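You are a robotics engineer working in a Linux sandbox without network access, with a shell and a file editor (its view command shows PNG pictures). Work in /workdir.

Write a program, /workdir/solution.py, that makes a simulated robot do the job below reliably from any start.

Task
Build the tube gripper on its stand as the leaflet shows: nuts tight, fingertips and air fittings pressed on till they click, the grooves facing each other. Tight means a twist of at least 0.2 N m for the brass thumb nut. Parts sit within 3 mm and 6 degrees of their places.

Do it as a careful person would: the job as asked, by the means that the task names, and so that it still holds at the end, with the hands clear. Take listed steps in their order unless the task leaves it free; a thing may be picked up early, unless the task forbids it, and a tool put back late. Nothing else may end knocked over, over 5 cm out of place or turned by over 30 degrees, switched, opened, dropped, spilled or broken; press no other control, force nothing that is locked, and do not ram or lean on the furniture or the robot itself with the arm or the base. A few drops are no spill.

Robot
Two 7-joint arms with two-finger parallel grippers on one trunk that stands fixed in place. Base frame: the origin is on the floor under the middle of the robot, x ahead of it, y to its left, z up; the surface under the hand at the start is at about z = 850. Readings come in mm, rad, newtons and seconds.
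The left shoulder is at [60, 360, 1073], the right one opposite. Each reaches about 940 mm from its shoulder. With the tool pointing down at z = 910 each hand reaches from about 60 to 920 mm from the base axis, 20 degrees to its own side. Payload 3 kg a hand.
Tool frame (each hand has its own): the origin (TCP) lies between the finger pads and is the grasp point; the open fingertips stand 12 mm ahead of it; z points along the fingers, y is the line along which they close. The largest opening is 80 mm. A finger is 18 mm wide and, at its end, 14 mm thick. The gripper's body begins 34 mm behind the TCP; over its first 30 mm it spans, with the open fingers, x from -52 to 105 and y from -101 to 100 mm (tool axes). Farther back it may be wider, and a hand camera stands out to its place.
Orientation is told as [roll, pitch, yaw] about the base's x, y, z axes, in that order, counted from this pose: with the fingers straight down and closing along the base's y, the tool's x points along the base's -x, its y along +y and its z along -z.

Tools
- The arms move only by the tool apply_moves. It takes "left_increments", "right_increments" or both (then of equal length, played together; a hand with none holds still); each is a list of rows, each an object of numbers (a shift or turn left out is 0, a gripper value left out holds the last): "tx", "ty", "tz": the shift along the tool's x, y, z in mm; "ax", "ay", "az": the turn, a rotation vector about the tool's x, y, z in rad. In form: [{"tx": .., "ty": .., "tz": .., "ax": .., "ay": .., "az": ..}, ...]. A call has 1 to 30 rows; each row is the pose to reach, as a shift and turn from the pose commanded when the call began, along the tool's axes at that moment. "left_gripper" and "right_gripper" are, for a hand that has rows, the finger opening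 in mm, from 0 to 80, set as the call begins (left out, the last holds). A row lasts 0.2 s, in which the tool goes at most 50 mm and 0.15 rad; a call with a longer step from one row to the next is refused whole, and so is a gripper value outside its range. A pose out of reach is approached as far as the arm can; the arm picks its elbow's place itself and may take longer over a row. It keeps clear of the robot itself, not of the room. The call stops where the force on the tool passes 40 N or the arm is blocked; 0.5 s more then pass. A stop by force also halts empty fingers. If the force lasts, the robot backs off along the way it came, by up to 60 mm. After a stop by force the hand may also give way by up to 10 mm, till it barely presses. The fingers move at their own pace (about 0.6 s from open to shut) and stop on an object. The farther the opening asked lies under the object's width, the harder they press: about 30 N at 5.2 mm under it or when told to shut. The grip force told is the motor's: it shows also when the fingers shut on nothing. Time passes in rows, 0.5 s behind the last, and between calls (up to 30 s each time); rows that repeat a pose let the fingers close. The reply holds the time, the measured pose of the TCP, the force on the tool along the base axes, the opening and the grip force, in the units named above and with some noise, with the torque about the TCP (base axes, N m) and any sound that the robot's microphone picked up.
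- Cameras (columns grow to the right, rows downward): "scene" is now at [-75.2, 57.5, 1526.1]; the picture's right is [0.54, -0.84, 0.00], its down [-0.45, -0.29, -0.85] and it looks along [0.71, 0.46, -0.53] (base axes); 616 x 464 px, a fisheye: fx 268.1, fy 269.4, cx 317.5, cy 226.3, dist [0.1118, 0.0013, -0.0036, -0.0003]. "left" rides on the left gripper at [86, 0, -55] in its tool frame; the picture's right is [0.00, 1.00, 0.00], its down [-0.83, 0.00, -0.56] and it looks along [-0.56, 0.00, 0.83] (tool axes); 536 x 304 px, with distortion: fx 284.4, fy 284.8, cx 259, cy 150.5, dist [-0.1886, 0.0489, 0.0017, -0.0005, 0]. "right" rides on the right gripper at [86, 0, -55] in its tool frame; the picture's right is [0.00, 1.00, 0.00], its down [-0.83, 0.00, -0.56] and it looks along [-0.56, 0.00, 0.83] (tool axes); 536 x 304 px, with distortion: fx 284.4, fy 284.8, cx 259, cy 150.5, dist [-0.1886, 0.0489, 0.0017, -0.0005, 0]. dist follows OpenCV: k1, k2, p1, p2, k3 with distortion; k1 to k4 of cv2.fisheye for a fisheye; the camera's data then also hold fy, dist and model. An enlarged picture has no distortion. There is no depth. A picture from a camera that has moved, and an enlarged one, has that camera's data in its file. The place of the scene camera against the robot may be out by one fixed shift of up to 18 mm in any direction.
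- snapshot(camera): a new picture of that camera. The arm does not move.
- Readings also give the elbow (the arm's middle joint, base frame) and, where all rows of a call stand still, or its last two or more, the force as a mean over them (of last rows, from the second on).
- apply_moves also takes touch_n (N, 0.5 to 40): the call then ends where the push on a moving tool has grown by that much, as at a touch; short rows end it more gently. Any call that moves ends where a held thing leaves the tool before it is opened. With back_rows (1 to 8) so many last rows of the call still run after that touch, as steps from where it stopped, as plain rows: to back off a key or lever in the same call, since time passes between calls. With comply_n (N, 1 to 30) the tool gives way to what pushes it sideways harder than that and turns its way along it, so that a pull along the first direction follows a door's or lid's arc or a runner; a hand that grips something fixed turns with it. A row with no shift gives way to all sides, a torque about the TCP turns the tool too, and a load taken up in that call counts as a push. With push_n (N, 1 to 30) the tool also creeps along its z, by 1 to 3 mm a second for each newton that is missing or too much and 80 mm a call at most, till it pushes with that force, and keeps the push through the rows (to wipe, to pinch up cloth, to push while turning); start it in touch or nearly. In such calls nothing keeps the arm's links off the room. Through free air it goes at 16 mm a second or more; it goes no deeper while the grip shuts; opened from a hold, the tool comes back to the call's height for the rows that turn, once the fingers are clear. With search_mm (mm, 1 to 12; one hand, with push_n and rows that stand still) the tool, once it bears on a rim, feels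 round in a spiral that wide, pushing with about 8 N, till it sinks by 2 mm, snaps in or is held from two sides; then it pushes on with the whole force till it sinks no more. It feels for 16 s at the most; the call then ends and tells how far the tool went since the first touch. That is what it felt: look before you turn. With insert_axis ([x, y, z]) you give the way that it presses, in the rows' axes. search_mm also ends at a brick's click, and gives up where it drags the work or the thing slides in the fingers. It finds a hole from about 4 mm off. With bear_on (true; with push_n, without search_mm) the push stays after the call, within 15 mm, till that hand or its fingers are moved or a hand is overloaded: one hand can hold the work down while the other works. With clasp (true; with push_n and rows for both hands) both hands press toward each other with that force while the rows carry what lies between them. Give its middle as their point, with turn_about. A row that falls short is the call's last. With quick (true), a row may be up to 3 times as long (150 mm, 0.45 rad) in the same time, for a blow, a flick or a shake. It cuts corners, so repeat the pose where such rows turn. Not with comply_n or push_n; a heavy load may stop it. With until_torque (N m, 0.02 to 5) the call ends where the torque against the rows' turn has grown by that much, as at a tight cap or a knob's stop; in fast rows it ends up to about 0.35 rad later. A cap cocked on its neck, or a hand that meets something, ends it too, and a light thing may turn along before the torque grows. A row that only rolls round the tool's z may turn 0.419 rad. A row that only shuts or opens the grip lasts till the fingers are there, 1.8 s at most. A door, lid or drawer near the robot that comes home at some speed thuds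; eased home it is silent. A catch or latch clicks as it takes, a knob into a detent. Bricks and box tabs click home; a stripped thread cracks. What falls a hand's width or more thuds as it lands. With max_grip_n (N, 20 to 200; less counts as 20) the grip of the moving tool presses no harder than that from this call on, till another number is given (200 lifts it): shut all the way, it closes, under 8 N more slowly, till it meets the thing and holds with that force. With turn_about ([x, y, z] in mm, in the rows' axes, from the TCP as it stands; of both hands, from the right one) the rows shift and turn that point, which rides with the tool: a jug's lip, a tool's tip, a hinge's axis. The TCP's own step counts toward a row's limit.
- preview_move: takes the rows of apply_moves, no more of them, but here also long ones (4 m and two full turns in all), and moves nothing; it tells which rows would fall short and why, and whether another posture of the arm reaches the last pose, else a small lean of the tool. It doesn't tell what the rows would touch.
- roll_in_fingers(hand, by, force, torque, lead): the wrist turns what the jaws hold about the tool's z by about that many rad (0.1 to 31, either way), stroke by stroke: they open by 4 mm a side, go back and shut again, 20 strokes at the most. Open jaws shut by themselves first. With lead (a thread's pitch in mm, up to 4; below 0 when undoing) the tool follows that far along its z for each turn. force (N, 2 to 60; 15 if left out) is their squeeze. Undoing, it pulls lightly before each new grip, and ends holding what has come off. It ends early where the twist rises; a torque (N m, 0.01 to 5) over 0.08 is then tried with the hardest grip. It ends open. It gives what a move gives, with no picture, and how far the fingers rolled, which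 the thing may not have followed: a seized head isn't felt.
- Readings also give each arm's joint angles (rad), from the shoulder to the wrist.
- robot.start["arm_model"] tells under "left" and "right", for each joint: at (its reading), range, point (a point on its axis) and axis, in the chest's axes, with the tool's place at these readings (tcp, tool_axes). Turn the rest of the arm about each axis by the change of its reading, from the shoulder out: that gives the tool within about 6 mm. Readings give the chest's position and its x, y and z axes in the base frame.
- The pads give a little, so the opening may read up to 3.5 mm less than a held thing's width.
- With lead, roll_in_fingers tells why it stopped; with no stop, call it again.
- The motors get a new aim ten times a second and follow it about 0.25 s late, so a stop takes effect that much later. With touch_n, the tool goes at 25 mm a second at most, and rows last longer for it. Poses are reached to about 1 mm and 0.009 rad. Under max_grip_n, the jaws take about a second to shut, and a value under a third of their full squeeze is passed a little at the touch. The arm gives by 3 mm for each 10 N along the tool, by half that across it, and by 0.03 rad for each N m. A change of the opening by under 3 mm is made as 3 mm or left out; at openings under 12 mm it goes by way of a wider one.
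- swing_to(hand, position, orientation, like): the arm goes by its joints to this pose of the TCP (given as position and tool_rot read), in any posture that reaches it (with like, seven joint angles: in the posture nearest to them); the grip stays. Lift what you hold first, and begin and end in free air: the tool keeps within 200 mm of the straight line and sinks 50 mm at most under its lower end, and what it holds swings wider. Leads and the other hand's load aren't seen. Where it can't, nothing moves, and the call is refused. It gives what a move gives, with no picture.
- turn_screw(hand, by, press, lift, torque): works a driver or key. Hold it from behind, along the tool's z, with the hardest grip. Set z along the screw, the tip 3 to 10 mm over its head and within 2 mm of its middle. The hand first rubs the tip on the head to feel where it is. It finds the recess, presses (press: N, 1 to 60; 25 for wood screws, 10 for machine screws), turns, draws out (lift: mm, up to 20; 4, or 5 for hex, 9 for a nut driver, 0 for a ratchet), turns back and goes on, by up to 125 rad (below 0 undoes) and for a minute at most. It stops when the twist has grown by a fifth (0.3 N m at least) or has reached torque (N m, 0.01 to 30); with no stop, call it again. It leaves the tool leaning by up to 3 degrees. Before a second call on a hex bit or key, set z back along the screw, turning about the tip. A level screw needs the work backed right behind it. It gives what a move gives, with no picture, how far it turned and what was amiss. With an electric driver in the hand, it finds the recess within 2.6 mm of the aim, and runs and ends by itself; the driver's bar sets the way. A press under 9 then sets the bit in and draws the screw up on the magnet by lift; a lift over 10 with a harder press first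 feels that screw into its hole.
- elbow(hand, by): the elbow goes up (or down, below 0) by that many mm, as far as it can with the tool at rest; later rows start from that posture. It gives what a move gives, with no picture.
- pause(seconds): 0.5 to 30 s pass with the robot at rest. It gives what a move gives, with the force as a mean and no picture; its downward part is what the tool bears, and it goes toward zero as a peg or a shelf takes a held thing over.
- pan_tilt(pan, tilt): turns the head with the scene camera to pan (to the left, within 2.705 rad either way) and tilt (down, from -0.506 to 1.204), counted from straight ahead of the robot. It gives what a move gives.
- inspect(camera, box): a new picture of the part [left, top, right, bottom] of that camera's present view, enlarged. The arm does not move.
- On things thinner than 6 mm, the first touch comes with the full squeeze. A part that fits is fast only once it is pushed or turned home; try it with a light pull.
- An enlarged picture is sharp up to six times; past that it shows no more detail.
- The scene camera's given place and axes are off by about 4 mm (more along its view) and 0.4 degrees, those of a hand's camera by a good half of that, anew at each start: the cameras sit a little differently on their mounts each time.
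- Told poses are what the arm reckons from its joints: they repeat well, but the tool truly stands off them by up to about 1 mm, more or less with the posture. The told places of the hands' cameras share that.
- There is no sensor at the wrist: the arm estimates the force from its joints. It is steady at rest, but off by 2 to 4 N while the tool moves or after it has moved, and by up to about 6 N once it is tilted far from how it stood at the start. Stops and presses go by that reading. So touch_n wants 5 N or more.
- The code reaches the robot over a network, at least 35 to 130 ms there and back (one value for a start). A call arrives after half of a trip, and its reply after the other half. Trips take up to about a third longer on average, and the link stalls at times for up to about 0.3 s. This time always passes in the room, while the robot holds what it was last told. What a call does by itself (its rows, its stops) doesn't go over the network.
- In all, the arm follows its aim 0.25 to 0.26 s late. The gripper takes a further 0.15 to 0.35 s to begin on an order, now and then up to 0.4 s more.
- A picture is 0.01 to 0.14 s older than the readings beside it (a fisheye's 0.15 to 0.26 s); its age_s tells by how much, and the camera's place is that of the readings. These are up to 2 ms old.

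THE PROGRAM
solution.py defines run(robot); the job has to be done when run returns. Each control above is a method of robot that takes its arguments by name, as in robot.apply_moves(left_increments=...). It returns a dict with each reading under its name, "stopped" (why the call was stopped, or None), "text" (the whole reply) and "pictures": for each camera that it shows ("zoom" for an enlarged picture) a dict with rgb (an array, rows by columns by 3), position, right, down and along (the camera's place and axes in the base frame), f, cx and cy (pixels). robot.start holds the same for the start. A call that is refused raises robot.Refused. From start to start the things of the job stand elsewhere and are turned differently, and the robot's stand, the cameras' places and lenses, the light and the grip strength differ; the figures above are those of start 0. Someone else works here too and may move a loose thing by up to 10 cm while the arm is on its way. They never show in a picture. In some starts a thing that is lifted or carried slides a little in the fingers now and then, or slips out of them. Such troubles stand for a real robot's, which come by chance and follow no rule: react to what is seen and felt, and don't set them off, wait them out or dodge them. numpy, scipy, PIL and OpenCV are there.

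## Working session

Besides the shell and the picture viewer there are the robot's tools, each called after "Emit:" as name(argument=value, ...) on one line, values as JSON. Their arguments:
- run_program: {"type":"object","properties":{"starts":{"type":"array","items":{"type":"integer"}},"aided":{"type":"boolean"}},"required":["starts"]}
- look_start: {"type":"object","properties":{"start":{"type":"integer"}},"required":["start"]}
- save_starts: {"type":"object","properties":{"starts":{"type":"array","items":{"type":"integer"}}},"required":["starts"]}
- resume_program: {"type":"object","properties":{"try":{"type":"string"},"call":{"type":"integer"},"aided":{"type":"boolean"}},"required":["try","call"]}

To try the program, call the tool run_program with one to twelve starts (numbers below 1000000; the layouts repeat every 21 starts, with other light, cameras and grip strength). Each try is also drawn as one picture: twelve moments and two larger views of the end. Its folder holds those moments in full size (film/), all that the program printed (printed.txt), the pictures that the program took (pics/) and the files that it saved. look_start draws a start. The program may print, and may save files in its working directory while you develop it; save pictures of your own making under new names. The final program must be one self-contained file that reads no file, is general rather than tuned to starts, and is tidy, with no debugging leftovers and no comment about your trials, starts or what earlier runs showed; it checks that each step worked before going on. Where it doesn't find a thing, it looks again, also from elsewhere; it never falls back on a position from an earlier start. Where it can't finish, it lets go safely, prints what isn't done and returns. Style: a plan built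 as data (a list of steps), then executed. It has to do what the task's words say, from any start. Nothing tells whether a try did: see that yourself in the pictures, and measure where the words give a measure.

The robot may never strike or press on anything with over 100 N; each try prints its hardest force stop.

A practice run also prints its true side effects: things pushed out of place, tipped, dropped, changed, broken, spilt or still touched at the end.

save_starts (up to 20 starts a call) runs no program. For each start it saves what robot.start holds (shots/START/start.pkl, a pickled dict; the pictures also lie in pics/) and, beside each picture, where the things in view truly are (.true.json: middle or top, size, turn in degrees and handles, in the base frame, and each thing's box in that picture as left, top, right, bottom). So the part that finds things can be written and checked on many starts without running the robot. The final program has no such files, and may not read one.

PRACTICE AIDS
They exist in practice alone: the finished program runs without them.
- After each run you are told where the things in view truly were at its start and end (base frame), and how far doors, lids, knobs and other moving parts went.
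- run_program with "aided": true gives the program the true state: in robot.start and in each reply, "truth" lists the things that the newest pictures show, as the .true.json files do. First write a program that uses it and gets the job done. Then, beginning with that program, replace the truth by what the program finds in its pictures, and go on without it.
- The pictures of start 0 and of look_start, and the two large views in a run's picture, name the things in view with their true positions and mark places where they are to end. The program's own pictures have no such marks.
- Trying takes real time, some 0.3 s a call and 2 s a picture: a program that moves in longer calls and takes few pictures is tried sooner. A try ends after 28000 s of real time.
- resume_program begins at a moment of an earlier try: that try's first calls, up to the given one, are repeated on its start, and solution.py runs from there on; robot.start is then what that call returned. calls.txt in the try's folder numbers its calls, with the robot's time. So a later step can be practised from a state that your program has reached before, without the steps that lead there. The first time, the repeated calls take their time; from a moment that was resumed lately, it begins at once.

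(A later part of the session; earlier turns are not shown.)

```bash
cd /workdir; wc -l src/*.py dev/*.py; ls runs | tail -20; cat src/15_consts.py src/62_kinds.py
```

```text
    18 src/00_head.py
    74 src/10_geometry.py
    10 src/15_consts.py
    69 src/20_view.py
    35 src/25_stereo.py
    98 src/30_shape.py
   104 src/32_models.py
   133 src/40_fit.py
    61 src/50_chain.py
   117 src/55_arm.py
   133 src/60_terrain.py
   111 src/62_kinds.py
   146 src/64_planner.py
   248 src/70_scout.py
   352 src/80_job.py
    39 dev/bundle.py
    77 dev/collect.py
     3 dev/data.py
     4 dev/ed.py
    58 dev/exp1.py
    13 dev/head.py
    74 dev/hooks.py
    18 dev/meas1.py
    27 dev/meas2.py
    44 dev/models0.py
    12 dev/mont.py
    27 dev/off.py
    12 dev/pic.py
    85 dev/pm.py
    14 dev/rs.py
    10 dev/show1.py
    10 dev/t1.py
    37 dev/t10.py
    17 dev/t11.py
    17 dev/t12.py
    11 dev/t13.py
     6 dev/t14.py
     5 dev/t15.py
    19 dev/t2.py
    23 dev/t3.py
    24 dev/t4.py
    55 dev/t5.py
    22 dev/t6.py
    39 dev/t7.py
    32 dev/t8.py
    28 dev/t9.py
   111 dev/v0.py
    14 dev/viz.py
    15 dev/when.py
    39 dev/xlib.py
  2750 total
021_start6
021_start8
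022_start2
022_start4
022_start5
022_start6
023_start0
023_start1
023_start3
023_start5
023_start7
023_start9
024_start0
024_start10
024_start11
024_start12
024_start13
024_start14
024_start15
024_start8
COLOURS = {  # lowest and highest hue (degrees), saturation and value
    "orange": ((5, 0.5, 0.15), (31, 1, 1)),
    "yellow": ((31, 0.45, 0.1), (85, 1, 1)),
    "green": ((120, 0.13, 0.15), (190, 0.7, 0.8)),
    "blue": ((200, 0.34, 0.1), (240, 1, 1)),
    "metal": ((0, 0, 0.2), (360, 0.3, 1)),
    "dark": ((0, 0, 0), (360, 0.4, 0.55)),
}
TABLE, BOARD = 851.0, 859.0  # heights of the bench and of the kit's board, as the arms reckon them
CAMERA = from_axes((0, 1, 0), (-0.8268, 0, -0.5625), (-0.5625, 0, 0.8268), (85.7, 0, -55.2))  # in the tool's frame
# ---------------------------------------------------------------- the kinds of part

def round_the_clock(count):
    return spin(Z_AXIS, np.arange(count) * 2 * np.pi / count)


def with_up(direction):
    """A turn that makes this direction of a part point up."""
    return tipped_to(np.eye(4), unit(direction), Z_AXIS) if unit(direction)[2] > -0.999 else spin(Y_AXIS, np.pi)


def depth_in(points, solids):
    """How deep each point lies in the solids; below 0 outside."""
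    return np.max([-(points @ planes[:, :3].T + planes[:, 3]).max(-1) for planes in solids], 0)


@dataclass
class Pinch:
    """A way to hold a part: closing along that direction through that point, which lies at one of the spots (x, z) of the pads."""
    point: tuple
    closing: np.ndarray
    width: float
    drawback: float = 0
    spots: tuple = ((0, 2), (0, 6), (0, 9), (-4, 5), (4, 5), (-4, 9), (4, 9))


@dataclass
class Kind:
    name: str
    shape: Shape
    colour: str  # of its most telling edges
    heights: tuple  # between which most of those stand above the ground
    pinches: tuple = ()
    rests: tuple = (Z_AXIS,)  # its directions that may point up when it is put down
    tilt: float = 0  # let go at this tilt, it still settles on such a rest
    lean: float = 0.02  # the most that the hand may lean when it sets the part in its place
    entry: float = 0  # how far it goes onto or into its place
    proud: float = 0  # how far short of its place it stops till it is made fast
    round: bool = False

    @cached_property
    def turns(self):
        """The ways in which it may be found lying."""
        if len(self.rests) == 1 and not self.round:
            return round_the_clock(72)
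        if self.round:
            ups = [(np.sin(angle), 0, np.cos(angle)) for angle in np.radians(np.arange(0, 181, 15))]
        else:
            ups = [up for up in product((-1, -0.41, 0, 0.41, 1), repeat=3) if np.abs(up).max() == 1 and (0 in up or np.abs(up).min() == 1)]
        return np.concatenate([round_the_clock(36) @ with_up(up) for up in ups])

    @cached_property
    def grasps(self):
        """The hand's poses on the part, the widths there, and their drawbacks."""
        grasps = []
        for pinch in self.pinches:
            hand = np.vstack([FINGERS + (pinch.width + 4) * SPREAD, HAND[norm(HAND, axis=1) < 2 * self.shape.radius + 15]])
            for (x, z), side in product(pinch.spots, (1,) if self.round and not pinch.closing[2] else (1, -1)):
                y, across = side * pinch.closing, np.roll(pinch.closing, 1)
                turns = from_axes(across, y, np.cross(across, y), pinch.point) @ spin(Y_AXIS, np.radians(np.arange(0, 360, 5)))
                tools = turns @ frame((-x, 0, -z))
                free = [depth_in(put(tool, hand), self.shape.solids).max() < -1.2 for tool in tools]
                grasps += [(tool, pinch.width, pinch.drawback + (x / 8) ** 2 + ((z - 2) / 10) ** 2) for tool in tools[free]]
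        return tuple(map(np.array, zip(*grasps)))

    def alike(self, pose):
        """The poses that look the same as this one."""
        if not self.round:
            return pose[None]
        return pose @ spin(Z_AXIS, heading(pose[2, :2]) if abs(pose[2, 2]) < 0.995 else 0) @ round_the_clock(24)

    def resting(self, turns, spot):
        """The part in these turns, with its middle over the spot and its lowest corner on it."""
        poses = turns.copy()
        poses[..., :3, 3] += spot - put(turns, self.shape.middle)
        poses[..., 2, 3] += spot[2] - put(poses, self.shape.corners)[..., 2].min(-1)
        return poses

    def recognise(self, views, spot, span, floors, thorough):
        """The best fit of the part, lying on one of the floors within span of the spot; if not thorough, only on its rests."""
        shape = self.shape
        turns = self.turns if thorough else np.concatenate([round_the_clock(24) @ with_up(up) for up in self.rests])
        poses = [self.resting(turns, np.append(spot[:2], floor)) for floor in floors]
        guesses = np.concatenate([likely_poses(shape, some, views[0], span, 10 if thorough else 2) for some in poses])
        options = dict(reaches=np.array([2.5, 1.8, 1.2, 0.8, 0.6]) * max(1, shape.radius / 30), play=0.4 + shape.radius / 100)
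        fit = best_fit(shape, guesses, views, **options)
        if thorough:
            own = fit.pose[:3, :3].T
            fit = best_fit(shape, nudged(shape, fit.pose, 1.5 * own, [*0.15 * own, *np.pi * own]), views, **options)
        return fit


BOARD_SHAPE = board_shape()
STAND = Kind("service stand", stand_shape(), "dark", (10, 32))
BODY = Kind("gripper body", body_shape(), "metal", (30, 70), [Pinch((0, 16, 32), Y_AXIS, 42.5)], entry=13.5)
FINGER_KIND = Kind("finger", finger_shape(), "metal", (7, 58),
                   [Pinch((5, 0, 30), Y_AXIS, 18), Pinch((5, 0, 33), X_AXIS, 10, 0.5), Pinch((10, 0, 10), Y_AXIS, 18, 4, ((0, 9),))],
                   (Z_AXIS, Y_AXIS, -Y_AXIS), tilt=0.18, entry=20.2)
NUT = Kind("thumb nut", nut_shape(), "yellow", (8, 19), [Pinch((0, 0, 12), Y_AXIS, 25.2), Pinch((0, 0, 9), Y_AXIS, 25.2, 1)],
           (Z_AXIS, X_AXIS), tilt=0.35, entry=11.2, proud=6.3, round=True)
TIP = Kind("fingertip", tip_shape(), "orange", (8, 26),
           [Pinch((0, 0, 13), Y_AXIS, 20), Pinch((0, 0, 12), X_AXIS, 19.2, 0.8), Pinch((2, 0, 11), Z_AXIS, 22, 0.5)],
           (*np.eye(3), -X_AXIS, -Y_AXIS), tilt=0.35, entry=12, proud=4.5)
BY_THE_EDGE = (0, 9), (-7, 9), (7, 9)  # spots of the pads for a rod that lies close to something
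FITTING = Kind("air fitting", fitting_shape(), "blue", (3, 30),
               [Pinch((0, 0, 18), Y_AXIS, 14), Pinch((0, 0, 20.5), Y_AXIS, 14, 0.3), Pinch((0, 0, 12), Y_AXIS, 14, 2, BY_THE_EDGE),
                Pinch((0, 0, 14), Z_AXIS, 28, 3, BY_THE_EDGE), Pinch((0, 0, 4), Y_AXIS, 8, 4, BY_THE_EDGE)],
               (X_AXIS, Z_AXIS), lean=1.3, entry=10, proud=3, round=True)
SENSOR = Kind("jaw sensor", sensor_shape(), "yellow", (5, 47),
              [Pinch((0, 0, 32), Y_AXIS, 13.7), Pinch((0, 0, 14), Y_AXIS, 12, 2, BY_THE_EDGE), Pinch((0, 0, 21.5), Z_AXIS, 43, 3, BY_THE_EDGE)],
              (Z_AXIS, X_AXIS), lean=1.3, entry=15, round=True)
```

```bash
cd /workdir; cat src/64_planner.py
```

```text
# ---------------------------------------------------------------- choosing hands, grasps and ways

STEEPEST = 1.0  # the most that a hand ever leans, rad
REGRASP = 4.0  # the drawback of putting a part down on the way


@dataclass
class Move:
    """An arm takes the part at source with that grasp and width, and brings it to target: its place if final, else a rest."""
    arm: Arm
    source: np.ndarray
    grasp: np.ndarray
    width: float
    target: np.ndarray
    final: bool


def strain(arm, tools, terrain):
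    """How awkward each of these poses is for the arm: more so if it is like one that failed, and infinitely if it cannot be reached."""
    keys = np.round(np.hstack([tools[:, :3, 3] / 12, tools[:, :3, 1:3].reshape(-1, 6) * 14]))
    _, distinct, same = np.unique(keys, axis=0, return_index=True, return_inverse=True)
    angles, room = arm.chain.solve(tools[distinct])
    room = np.minimum(room, (np.minimum(angles - arm.chain.low, arm.chain.high - angles)[:, [3, 5, 6]] - (0.08, 0.35, 0.15)).min(1))
    possible = (room > 0.05) & (terrain.above(arm.chain.wrist(angles), 45) > 62)
    doubt = sum(2 * np.exp(-np.square((tools - miss)[:, :3] / (0.5, 0.5, 0.5, 80)).sum((1, 2))) for miss in arm.misses)
    twist = 2 * np.maximum(np.abs(angles[:, 4]) - 1.2, 0) + 0.1 * np.abs(angles[:, 6])
    return np.where(possible, 5 * np.maximum(0.35 - room, 0) + twist, np.inf)[same] + doubt


def hand_costs(arms, terrain, kind, poses, lean, skew):
    """The drawback of each arm holding the part at each pose with each grasp; lean and skew limit the slope of the hand and its jaws."""
    grasps, widths, _ = kind.grasps
    slant = np.arccos(np.clip(-poses[:, 2, :3] @ grasps[:, :3, 2].T, -1, 1))
    slope = np.abs(poses[:, 2, :3] @ grasps[:, :3, 1].T)
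    pose, grasp = np.nonzero((slant < lean) & (slope < skew))
    free = terrain.headroom(poses[pose] @ grasps[grasp], widths[grasp], TIGHT) > 0
    pose, grasp = pose[free], grasp[free]
    tools = poses[pose] @ grasps[grasp]
    cramped = np.clip(-terrain.headroom(tools, widths[grasp], ROOMY) / 4, 0, 1.5)
    costs = np.full((len(arms),) + slant.shape, np.inf, np.float32)
    for cost, arm in zip(costs, arms):
        if len(tools):
            cost[pose, grasp] = strain(arm, tools, terrain) + cramped + slant[pose, grasp] ** 2 + 3 * slope[pose, grasp]
    return costs


def seat_costs(arms, terrain, kind, place):
    return hand_costs(arms, terrain, kind, moved(kind.alike(place), kind.proud * Z_AXIS), kind.lean, 0.05)


def rests_at(kind, spot):
    """The part's ways to rest on the spot: for each, the poses that look like it and the poses from which it settles into it."""
    for up in kind.rests:
        upright = kind.round and abs(up[2]) > 0.5
        tilts = frame(turn=[side * kind.tilt * axis for axis in np.eye(3) for side in (-1, 1) if abs(axis @ up) < 0.5])[:4 * (kind.tilt > 0)]
        for turn in round_the_clock(1 if upright else 8) @ with_up(up):
            turns = kind.alike(turn)[::2 if upright else 12]
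            yield kind.resting(turns, spot), kind.resting((turns[:, None] @ tilts).reshape(-1, 4, 4), spot)


def choose_move(arms, terrain, kind, pose, place, spots):
    """The first move of the easiest way to bring the part to its place, by way of rests on one of the spots if need be."""
    sources, places = kind.alike(pose), kind.alike(place)
    takes = hand_costs(arms, terrain, kind, sources, STEEPEST, 0.5)
    seats = seat_costs(arms, terrain, kind, place)
    own = kind.grasps[2]
    targets, onward = places, seats
    while (takes.min(1) + onward.min(1) + own).min() > (REGRASP + 2 if targets is places else 100):
        spot = next(spots, None)
        if spot is None:
            return None
        rests = list(rests_at(kind, spot))
        targets = np.concatenate([places] + [poses for rest in rests for poses in rest])
        state = np.concatenate([np.full(len(poses), index) for index, rest in enumerate(rests) for poses in rest])
        tilted = np.concatenate([np.full(len(poses), index == 1) for rest in rests for index, poses in enumerate(rest)])
        costs = hand_costs(arms, terrain, kind, targets[len(places):], STEEPEST, 0.05)
        onward = seats
        for _ in range(4):
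            value = np.full(len(rests), np.inf)
            np.minimum.at(value, state[~tilted], (costs[:, ~tilted] + (onward.min(1) + own)[:, None]).min((0, 2)))
            onward = np.concatenate([seats, costs + np.float32(value[state] + REGRASP + 0.3 * tilted)[:, None]], 1)
    total = takes.min(1) + onward.min(1) + own
    arm, grasp = np.unravel_index(total.argmin(), total.shape)
    target = onward[arm, :, grasp].argmin()
    return Move(arms[arm], sources[takes[arm, :, grasp].argmin()], kind.grasps[0][grasp], kind.grasps[1][grasp], targets[target], target < len(places))


def crossing(start, end, winding):
    """Poses from start to end, with the hand's lean and its turn about the vertical each changing evenly."""
    level = [tipped_to(pose, Z_AXIS, -Z_AXIS) for pose in (start, end)]
    leans = [turn_of(pose @ inv(flat)) for pose, flat in zip((start, end), level)]
    turn = turn_of(level[1] @ inv(level[0]))[2]
    turn -= winding * 2 * np.pi * np.sign(turn)
    count = int(max(norm(end[:3, 3] - start[:3, 3]) / 20, np.hypot(turn, norm(leans[1] - leans[0])) / 0.12)) + 2
    poses = frame(turn=np.linspace(*leans, count)) @ spin(Z_AXIS, np.linspace(0, turn, count)) @ level[0]
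    poses[:, :3, 3] = np.linspace(start[:3, 3], end[:3, 3], count)
    return poses


def find_route(arm, terrain, start, end, load):
    """The poses by which the hand gets from above start to above end, clear of all things; None if the arm cannot follow them."""
    ramp = -30.0 * np.maximum(np.abs(np.arange(-12, 13)) - 1, 0)
    stretched = arm.chain.solve(start[None])[1][0] < 0
    for margin, winding in product((WIDE, ROOMY), (0, 1)):
        poses = crossing(start, end, winding)
        lowest = put(poses, np.vstack([HAND, FINGERS, load]))[..., 2].min(1)
        room = np.minimum(terrain.headroom(poses, 80, margin, load), lowest - BOARD - 35)
        room = np.minimum(room, terrain.above(arm.chain.wrist(arm.chain.solve(poses)[0]), 45) - 70)
        needed = ndimage.grey_dilation(poses[:, 2, 3] - np.minimum(room, 0), structure=ramp, mode="nearest")
        poses[:, 2, 3] = np.minimum(np.maximum.accumulate(needed), np.maximum.accumulate(needed[::-1])[::-1])
        angles, room = arm.chain.solve(poses)
        excused = stretched & (norm(poses[:, :3, 3] - start[:3, 3], axis=1) < 80)
        if (excused | (room >= 0)).all() and np.abs(np.diff(angles, axis=0)).max() < 0.6:
            return poses


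def leaning(pitches):
    """Turns of the hand all round the clock at each of these pitches, and the pitch of each."""
    turns = round_the_clock(24) @ spin(Y_AXIS, np.array(pitches))[:, None] @ from_reading((0, 0, 0), (0, 0, 0))
    return turns.reshape(-1, 4, 4), np.repeat(pitches, 24)


def choose_touch(arms, terrain, shape, pose, way):
    """The arm and the pose of its hand that put the fingertips on top of the part and can follow it along the way; None if none can."""
    tools, pitches = leaning((0, 0.2, -0.2, 0.35, -0.35, 0.5, -0.5))
    top = np.append(put(pose, shape.middle)[:2], put(pose, shape.corners)[:, 2].max())
    tools[:, :3, 3] = top - 12 * tools[:, :3, 2] + 9 * np.sign(tools[:, 2:3, 0].round(2)) * tools[:, :3, 0]
    tight, roomy = (np.minimum(*(terrain.headroom(poses, 0, margin) for poses in (tools, moved(tools, way)))) for margin in (0, ROOMY))
    own = np.where(tight > 0, np.clip(-roomy / 4, 0, 1.5), np.inf) + 2 * np.abs(pitches) + 4 * np.abs(tools[:, :3, 1] @ pose[:3, 2])
    costs = np.array([own + strain(arm, tools, terrain) + norm(arm.pose - tools, axis=(1, 2)) / 300 for arm in arms])
    arm, tool = np.unravel_index(costs.argmin(), costs.shape)
    if np.isfinite(costs.min()):
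        return arms[arm], tools[tool]


def viewpoints(arm, terrain, spot, radius, distance, margin):
    """Two poses from which the arm's camera sees the spot from well apart; None if it has no such poses."""
    tools, pitches = leaning((0.3, 0.1, -0.1, -0.35))
    along = (tools @ CAMERA)[:, :3, 2]
    tools[:, :3, 3] = spot - distance * along - (tools @ CAMERA)[:, :3, 3]
    rays = spot - np.arange(1.2 * radius, distance, 4)[:, None] * along[:, None]
    cost = strain(arm, tools, terrain) + np.where(terrain.headroom(tools, 80, margin) > 0, 0, np.inf)
    cost += 3 * (terrain.above(rays, ROOMY) < 0) + np.abs(pitches - 0.1)
    pairs = cost + 1.5 * cost[:, None] + 6 * np.maximum(0.9 - np.arccos(np.clip(along @ along.T, -1, 1)), 0)
    if pairs.min() < 14:
        return tools[list(np.unravel_index(pairs.argmin(), pairs.shape))]
```

```bash
cd /workdir; cat src/80_job.py
```

```text
# ---------------------------------------------------------------- handling the parts

TOUCH, HARDEST = 7.0, 33.0  # N
TWIST = 0.22  # N m
STROKE = 1.8  # rad by which the hand turns a nut between two grips


@dataclass(eq=False)
class Step:
    name: str
    kind: Kind
    place: np.ndarray  # in the stand's frame
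    fix: str = ""  # "screw" or "press", if the part has to be made fast



class Job(Workplace):
    def do(self, step):
        """Get a part to the step's place and make it fast, starting over whenever something turns out otherwise."""
        shape, hint = step.kind.shape, None
        for arm in self.arms:
            arm.clicked, arm.misses = False, []
        for _ in range(16):
            try:
                if self.work_lost:
                    self.find_work()
                pose = self.advance(step, hint)
                hint = put(pose, shape.middle)
                if self.seated(step, pose):
                    return self.finish(step)
            except Astray as astray:
                say('ASTRAY', astray.args)  # dev
                hint = self.terrain.under(astray.args[0], shape.radius / 2)
            except Blocked:
                say('BLOCKED'); checkpoint(self, 'blocked')  # dev
                if any(arm.holding for arm in self.arms):
                    raise
        raise Stuck(f"could not fit the {step.kind.name}")

    def advance(self, step, hint):
        """Find a part for the step and bring it one move nearer to its place; gives its pose then."""
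        kind, place = step.kind, self.work @ step.place
        if hint is not None and norm((hint - put(place, kind.shape.middle))[:2]) < 15 and self.check_seat(step):
            return self.work @ step.place
        for pose in self.sightings(kind, hint):
            if self.seated(step, pose):
                return pose
            spots = self.terrain.free_spots(put(self.board, (-205, 0, 0)) * (1, 0, 1), kind.shape.radius)
            move = choose_move(self.arms, self.terrain, kind, pose, place, islice(spots, 3))
            if move is not None:
                show_move(kind, move)  # dev
                return self.carry_out(step, move)
            say('NO MOVE'); checkpoint(self, 'nomove', PLAN.index(step), pose)  # dev
            if kind.shape.radius < 25 and np.isfinite(seat_costs(self.arms, self.terrain, kind, place)).any():
                with suppress(Blocked):
                    return self.drag(kind, pose)

    def finish(self, step):
        """Make the seated part fast, and count it as a piece of the work."""
        if step.fix == "screw":
            self.tighten(step)
        if step.fix == "press":
            self.press(step)
        self.built = self.built.joined(step.kind.shape, step.place)
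        self.map_ground()

    def carry_out(self, step, move):
        """Make the move, or put the part back if it cannot be made; gives the part's pose then."""
        self.take(step.kind, move)
        with suppress(Blocked):
            if not move.final:
                return self.put_down(step.kind, move, move.target)
            if self.install(step, move):
                return self.work @ step.place
        say('PUT BACK')  # dev
        move.arm.misses.append(move.target @ move.grasp)
        return self.put_down(step.kind, move, move.source)

    def seated(self, step, pose):
        """Whether a part at this pose is in the step's place, made fast or not."""
        kind, off = step.kind, inv(self.work @ step.place) @ pose
        shift = put(off, kind.shape.middle) - kind.shape.middle
        turn = np.arccos(min(off[2, 2], 1)) if kind.round else norm(turn_of(off))
        return norm(shift - np.clip(shift[2], 0, kind.proud) * Z_AXIS) < 2.5 and turn < 0.1

    def take(self, kind, move):
        """Look at the part once more from just above it, and grip it."""
        arm, shape, pose = move.arm, kind.shape, move.source
        tool, middle = pose @ move.grasp, put(pose, shape.middle)
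        over = unit(Z_AXIS - tool[2, 1] * tool[:3, 1]) * max(put(pose, shape.corners)[:, 2].max() - tool[2, 3] + 20, 20)
        self.travel(arm, moved(tool, over), jaws=move.width + SPARE)
        views = [self.look(arm, middle, shape.radius + 8)]
        guesses = nudged(shape, pose, 3 * np.eye(3)[:2])
        fit = best_fit(shape, guesses, views, slack=(2, 2, 0.05, 0.01, 0.01, 0.1), reaches=FINE)
        show('pregrasp', kind, fit, views, pose)  # dev
        arm.misses.append(tool)
        if not fit.sure:
            raise Astray(middle)
        tool = fit.pose @ move.grasp
        arm.settle(moved(tool, over))
        arm.follow([tool], 5, touch_n=TOUCH)
        miss = (inv(tool) @ arm.pose)[:3, 3]
        if norm(miss) < 2.5:
            arm.jaws(0)
        say('descent', arm.reading['stopped'], miss, 'gap', arm.gap, move.width)  # dev
        move.grasp = move.grasp @ frame(miss * (1, 0, 1))
        if not arm.holding or abs(arm.gap - move.width) > 4:
            self.let_go(kind, move)
            raise Astray(middle)
        arm.misses.pop()

    def check_grasp(self, kind, move):
        """Correct the grasp to how the camera shows the part in the hand now."""
        check_hold(move.arm)
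        tool, shape = move.arm.pose, kind.shape
        pose = tool @ inv(move.grasp)
        views = [self.look(move.arm, put(pose, shape.middle), shape.radius + 5)]
        _, y, z = tool[:3, :3].T
        guesses = nudged(shape, pose, [2 * z, 4 * z], [0.15 * y])
        fit = best_fit(shape, guesses, views, slack=(0.6, 1, 0.8, 0.02, 0.08, 0.02), axes=tool[:3, :3], reaches=FINE[1:])
        show('in hand', kind, fit, views, pose)  # dev
        if fit.sure:
            move.grasp = inv(fit.pose) @ tool

    def put_down(self, kind, move, pose):
        """Set the part down at that pose and let go; gives its pose then."""
        self.travel(move.arm, moved(pose @ move.grasp, 15 * Z_AXIS), put(inv(move.grasp), kind.shape.points))
        self.check_grasp(kind, move)
        move.arm.follow([pose @ move.grasp], 3, touch_n=TOUCH)
        return self.let_go(kind, move)

    def let_go(self, kind, move):
        """Open the hand and lift it clear; gives the part's pose."""
        arm = move.arm
        pose = arm.pose @ inv(move.grasp)
        arm.jaws(move.width + SPARE)
        arm.lift(max(put(pose, kind.shape.corners)[:, 2].max() - arm.pose[2, 3], 0) + 25)
        return pose

    def touch(self, kind, pose, way, gap):
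        """Put the fingertips, gap apart, on top of the part, so that they can follow it along the way; gives the arm."""
        choice = choose_touch(self.arms, self.terrain, kind.shape, pose, way)
        if choice is None:
            raise Blocked(f"could not get at the {kind.name}")
        arm, tool = choice
        self.travel(arm, moved(tool, 12 * Z_AXIS), jaws=gap)
        arm.settle(moved(tool, 6 * Z_AXIS))
        felt = arm.follow([moved(tool, -(kind.proud + 7) * Z_AXIS)], 2, touch_n=TOUCH)
        say('touch', arm.side, felt, (arm.pose - tool)[:3, 3], 'slant', np.degrees(np.arccos(min(1, -tool[2, 2]))), 'heading', np.degrees(heading(-tool[:3, 0])), arm.push)  # dev
        if not felt or arm.pose[2, 3] > tool[2, 3] + 4:
            arm.misses.append(tool)
            arm.lift(30)
            raise Astray(put(pose, kind.shape.middle))
        return arm

    def drag(self, kind, pose):
        """Draw a part that no hand can take into the open, under the fingertips; gives its pose then."""
        way = self.terrain.way_out(put(pose, kind.shape.corners))
        arm = self.touch(kind, pose, way, 7)
        arm.follow([moved(arm.pose, way)], 3, push_n=TOUCH)
        say('dragged', way, arm.reading['stopped'])  # dev
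        arm.lift(30)
        return moved(pose, way)

    def sight_work(self, view):
        """Correct the pose of the work from this view; tells whether it is about where it was."""
        guesses = nudged(self.built, on_board(self.work), 2 * np.eye(3)[:2])
        fit = best_fit(self.built, guesses, [view], slack=(2, 2, 0.6, 0.001, 0.001, 0.02), reaches=FINE[:-1])
        show('work', replace(STAND, shape=self.built), fit, [view], self.work)  # dev
        if fit.sure:
            self.work = fit.pose
            self.map_ground()
        return fit.sure

    def install(self, step, move):
        """Set the held part in its place and let go; tells whether it went in, and still holds it if not."""
        kind, arm = step.kind, move.arm
        place = inv(self.work) @ move.target
        for _ in range(3):
            home = self.line_up(kind, move, place)
            if home is None:
                return False
            checkpoint(self, 'over', step, move, None, home)  # dev
            if self.lower(kind, arm, home):
                self.let_go(kind, move)
                if step.fix == "press": self.shows_seated(step, arm)  # dev
                if step.fix == "press" or self.shows_seated(step, arm):
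                    return True
                raise Astray(put(move.target, kind.shape.middle))
        return False

    def line_up(self, kind, move, place):
        """Sight the work past the held part and bring the part over its place; gives the hand's pose with the part home, if it can take it."""
        arm, shape, held = move.arm, kind.shape, inv(move.grasp)
        load, target = put(held, shape.points), self.work @ place
        aside = 0.8 * shape.radius * np.sign(put(held, shape.middle)[1] + 1e-3) * Y_AXIS
        beside = moved(target @ move.grasp @ frame(aside), (kind.entry + 10) * Z_AXIS)
        beside[2, 3] -= min(self.terrain.headroom(beside[None], move.width, ROOMY, load)[0], 0)
        self.travel(arm, beside, load)
        view = arm.look(put(target, kind.entry * Z_AXIS), max(45, shape.radius))
        view.blinds += shape.solids_at(arm.pose @ held)
        if not self.sight_work(view):
            self.work_lost = True
            return None
        arm.follow([moved(self.work @ place @ move.grasp, (arm.pose - target @ move.grasp)[2, 3] * Z_AXIS)], 15)
        self.check_grasp(kind, move)
        home = self.work @ place @ move.grasp
        say('room', self.terrain.headroom(moved(home, 2.5 * circle(8)), move.width, 0).max())  # dev
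        if self.terrain.headroom(moved(home, 2.5 * circle(8)), move.width, 0).max() < -kind.proud - 3:
            return None
        arm.settle(moved(home, (kind.entry + 3) * Z_AXIS))
        return home

    def lower(self, kind, arm, home):
        """Lower the hand towards home, feeling round if the part rests on a rim; tells whether it went in."""
        def is_in():
            check_hold(arm)
            return arm.pose[2, 3] - home[2, 3] < kind.proud + 2.5

        arm.follow([moved(home, -2 * Z_AXIS)], 2, touch_n=TOUCH)
        say('lower', arm.reading['stopped'], (arm.pose - home)[:3, 3], arm.reading[arm.side + '_wrist_force'])  # dev
        if not is_in():
            arm.rows([np.eye(4)] * 3, push_n=11, search_mm=4, insert_axis=(-arm.pose[2, :3]).tolist())
            say('search', (arm.pose - home)[:3, 3], arm.reading['text'].split(']')[-1].replace('\n', ' | ')[:250])  # dev
        return is_in()

    def shows_seated(self, step, arm):
        """Whether the arm's camera shows a part in the step's place."""
        kind, shape = step.kind, step.kind.shape
        seat = moved(step.place, kind.proud * Z_AXIS)
        view = arm.look(put(self.work @ seat, shape.middle), max(45, shape.radius + 10))
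        pads, view.blinds = view.blinds, view.blinds + shape.solids_at(self.work @ seat)
        self.sight_work(view)
        view.blinds, seat = pads + self.built.solids_at(self.work), self.work @ seat
        guesses = nudged(shape, seat, [2 * Z_AXIS, 4 * Z_AXIS])
        fit = best_fit(shape, guesses, [view], slack=(0.3, 0.3, 2, 0.03, 0.03, 0.03), reaches=FINE[1:])
        show('seat', step.kind, fit, [view], self.work @ step.place)  # dev
        return fit.sure and self.seated(step, fit.pose)

    def check_seat(self, step):
        """Whether a look from either of two sides shows a part in the step's place."""
        shape = step.kind.shape
        arm, other_side = self.approach(put(self.work @ step.place, shape.middle), shape.radius, 175 + 1.3 * shape.radius, WIDE)
        if arm is None:
            return False
        if self.shows_seated(step, arm):
            return True
        self.travel(arm, other_side)
        return self.shows_seated(step, arm)

    def press(self, step):
        """Push the part home under the shut fingertips, harder and harder, till it clicks."""
        kind = step.kind
        for _ in range(3):
            if any(arm.clicked for arm in self.arms):
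                return
            arm = self.touch(kind, moved(self.work @ step.place, kind.proud * Z_AXIS), -kind.proud * Z_AXIS, 0)
            arm.misses.append(arm.pose)
            top = arm.pose  # dev
            for _ in range(14):
                if arm.clicked or arm.push > HARDEST or arm.rows([frame(-2 * arm.pose[2, :3])] * 3):
                    break
                say('push', (arm.pose - top)[:3, 3], arm.reading[arm.side + '_wrist_force'], arm.reading.get('heard'))  # dev
            arm.lift(45)
        if not any(arm.clicked for arm in self.arms) and not self.check_seat(step):
            raise Astray(put(self.work @ step.place, kind.shape.middle))

    def tighten(self, step):
        """Turn the nut down, in strokes that keep the hand clear of the finger, till it sinks no more and stands the twist."""
        shape, place = step.kind.shape, self.work @ step.place
        starts = place @ frame(20 * Z_AXIS) @ round_the_clock(2) @ spin(Y_AXIS, np.pi) @ spin(Z_AXIS, -STROKE / 2)
        sweep = spin(Z_AXIS, np.linspace(0, STROKE, 7))
        arm, start = min(product(self.arms, starts), key=lambda option: strain(option[0], option[1] @ sweep, self.terrain).max()
                         + 5 * (self.terrain.headroom(option[1] @ sweep, 25, TIGHT).min() < 0) + norm(option[0].pose - option[1]) / 200)
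        self.travel(arm, moved(start, 25 * Z_AXIS), jaws=34)
        arm.follow([start], 4, touch_n=TOUCH)
        pose = moved(place, step.kind.proud * Z_AXIS)
        for count in range(12):
            arm.settle(start)
            views = [arm.look(put(pose, shape.middle), 22)]
            guesses = nudged(shape, pose, [1.5 * Z_AXIS] + [4 * Z_AXIS] * (count == 0))
            fit = best_fit(shape, guesses, views, slack=(0.02, 1, 2, 0.01, 0.01, 0.01), axes=start[:3, :3], reaches=FINE[1:])
            show('nut', step.kind, fit, views, pose)  # dev
            if not fit.sure:
                break
            sunk, pose = pose[2, 3] - fit.pose[2, 3], fit.pose
            down = count > 0 and sunk < 0.45 and pose[2, 3] - place[2, 3] < 2.5
            if down and any(self.stroke(arm, pace=0.1, until_torque=TWIST) for _ in range(4)):
                return arm.lift(30)
            for _ in range(4):
                self.stroke(arm)
        arm.misses.append(start)
        arm.lift(30)
        raise Astray(put(place, shape.middle))

    def stroke(self, arm, **options):
        """Grip the nut, turn it, let go and turn back; tells whether the turn was stopped."""
        start = arm.pose
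        arm.jaws(0)
        stopped = arm.roll(STROKE, **options)
        if options: say('proof', stopped, turn_of(inv(start) @ arm.pose)[2])  # dev
        arm.jaws(34)
        arm.roll(turn_of(inv(arm.pose) @ start)[2])
        return stopped

    def clear_off(self):
        """Set down whatever a hand still holds, and bring both hands home."""
        for arm in self.arms:
            with suppress(Stuck, self.robot.Refused):
                if arm.holding:
                    arm.follow([moved(arm.pose, (TABLE - arm.pose[2, 3]) * Z_AXIS)], 5, touch_n=TOUCH)
                    arm.jaws(arm.gap + SPARE)
                self.park(arm)


def on_body(x, y, z, turn=0):
    """A place told in the body's frame, in the frame of the stand."""
    return frame((x, y - 3.5, z + 16.5), turn * Z_AXIS)


PLAN = [
    Step("body on the stand", BODY, on_body(0, 0, 0)),
    Step("right finger", FINGER_KIND, on_body(11, 16, 46.8)),
    Step("left finger", FINGER_KIND, on_body(-11, 16, 46.8, np.pi)),
    Step("right thumb nut", NUT, on_body(58, 16, 56), "screw"),
    Step("left thumb nut", NUT, on_body(-58, 16, 56), "screw"),
    Step("right fingertip", TIP, on_body(13.1, 16, 89), "press"),
    Step("left fingertip", TIP, on_body(-13.1, 16, 89, np.pi), "press"),
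    Step("right air fitting", FITTING, on_body(18, -26, 9), "press"),
    Step("left air fitting", FITTING, on_body(-18, -26, 9), "press"),
    Step("right jaw sensor", SENSOR, on_body(54, -26, 4)),
    Step("left jaw sensor", SENSOR, on_body(-54, -26, 4)),
]


def run(robot):
    robot = Counted(robot)  # dev
    job, left = Job(robot), list(PLAN)
    try:
        job.prepare()
        while left:
            checkpoint(job, 'step', len(PLAN) - len(left))  # dev
            say('=====', left[0].name)  # dev
            if len(PLAN) - len(left) in SKIP: left.pop(0); continue  # dev
            if len(left) <= 6: dev_do(job, left.pop(0)); continue  # dev
            job.do(left[0])
            left.pop(0)
    except (Stuck, robot.Refused) as trouble:
        print("Stopped:", trouble)
        checkpoint(job, 'stuck'); keep('stuck', job)  # dev
    job.clear_off()
    print("Not done: " + ", ".join(step.name for step in left) if left else "The gripper is built.")
```

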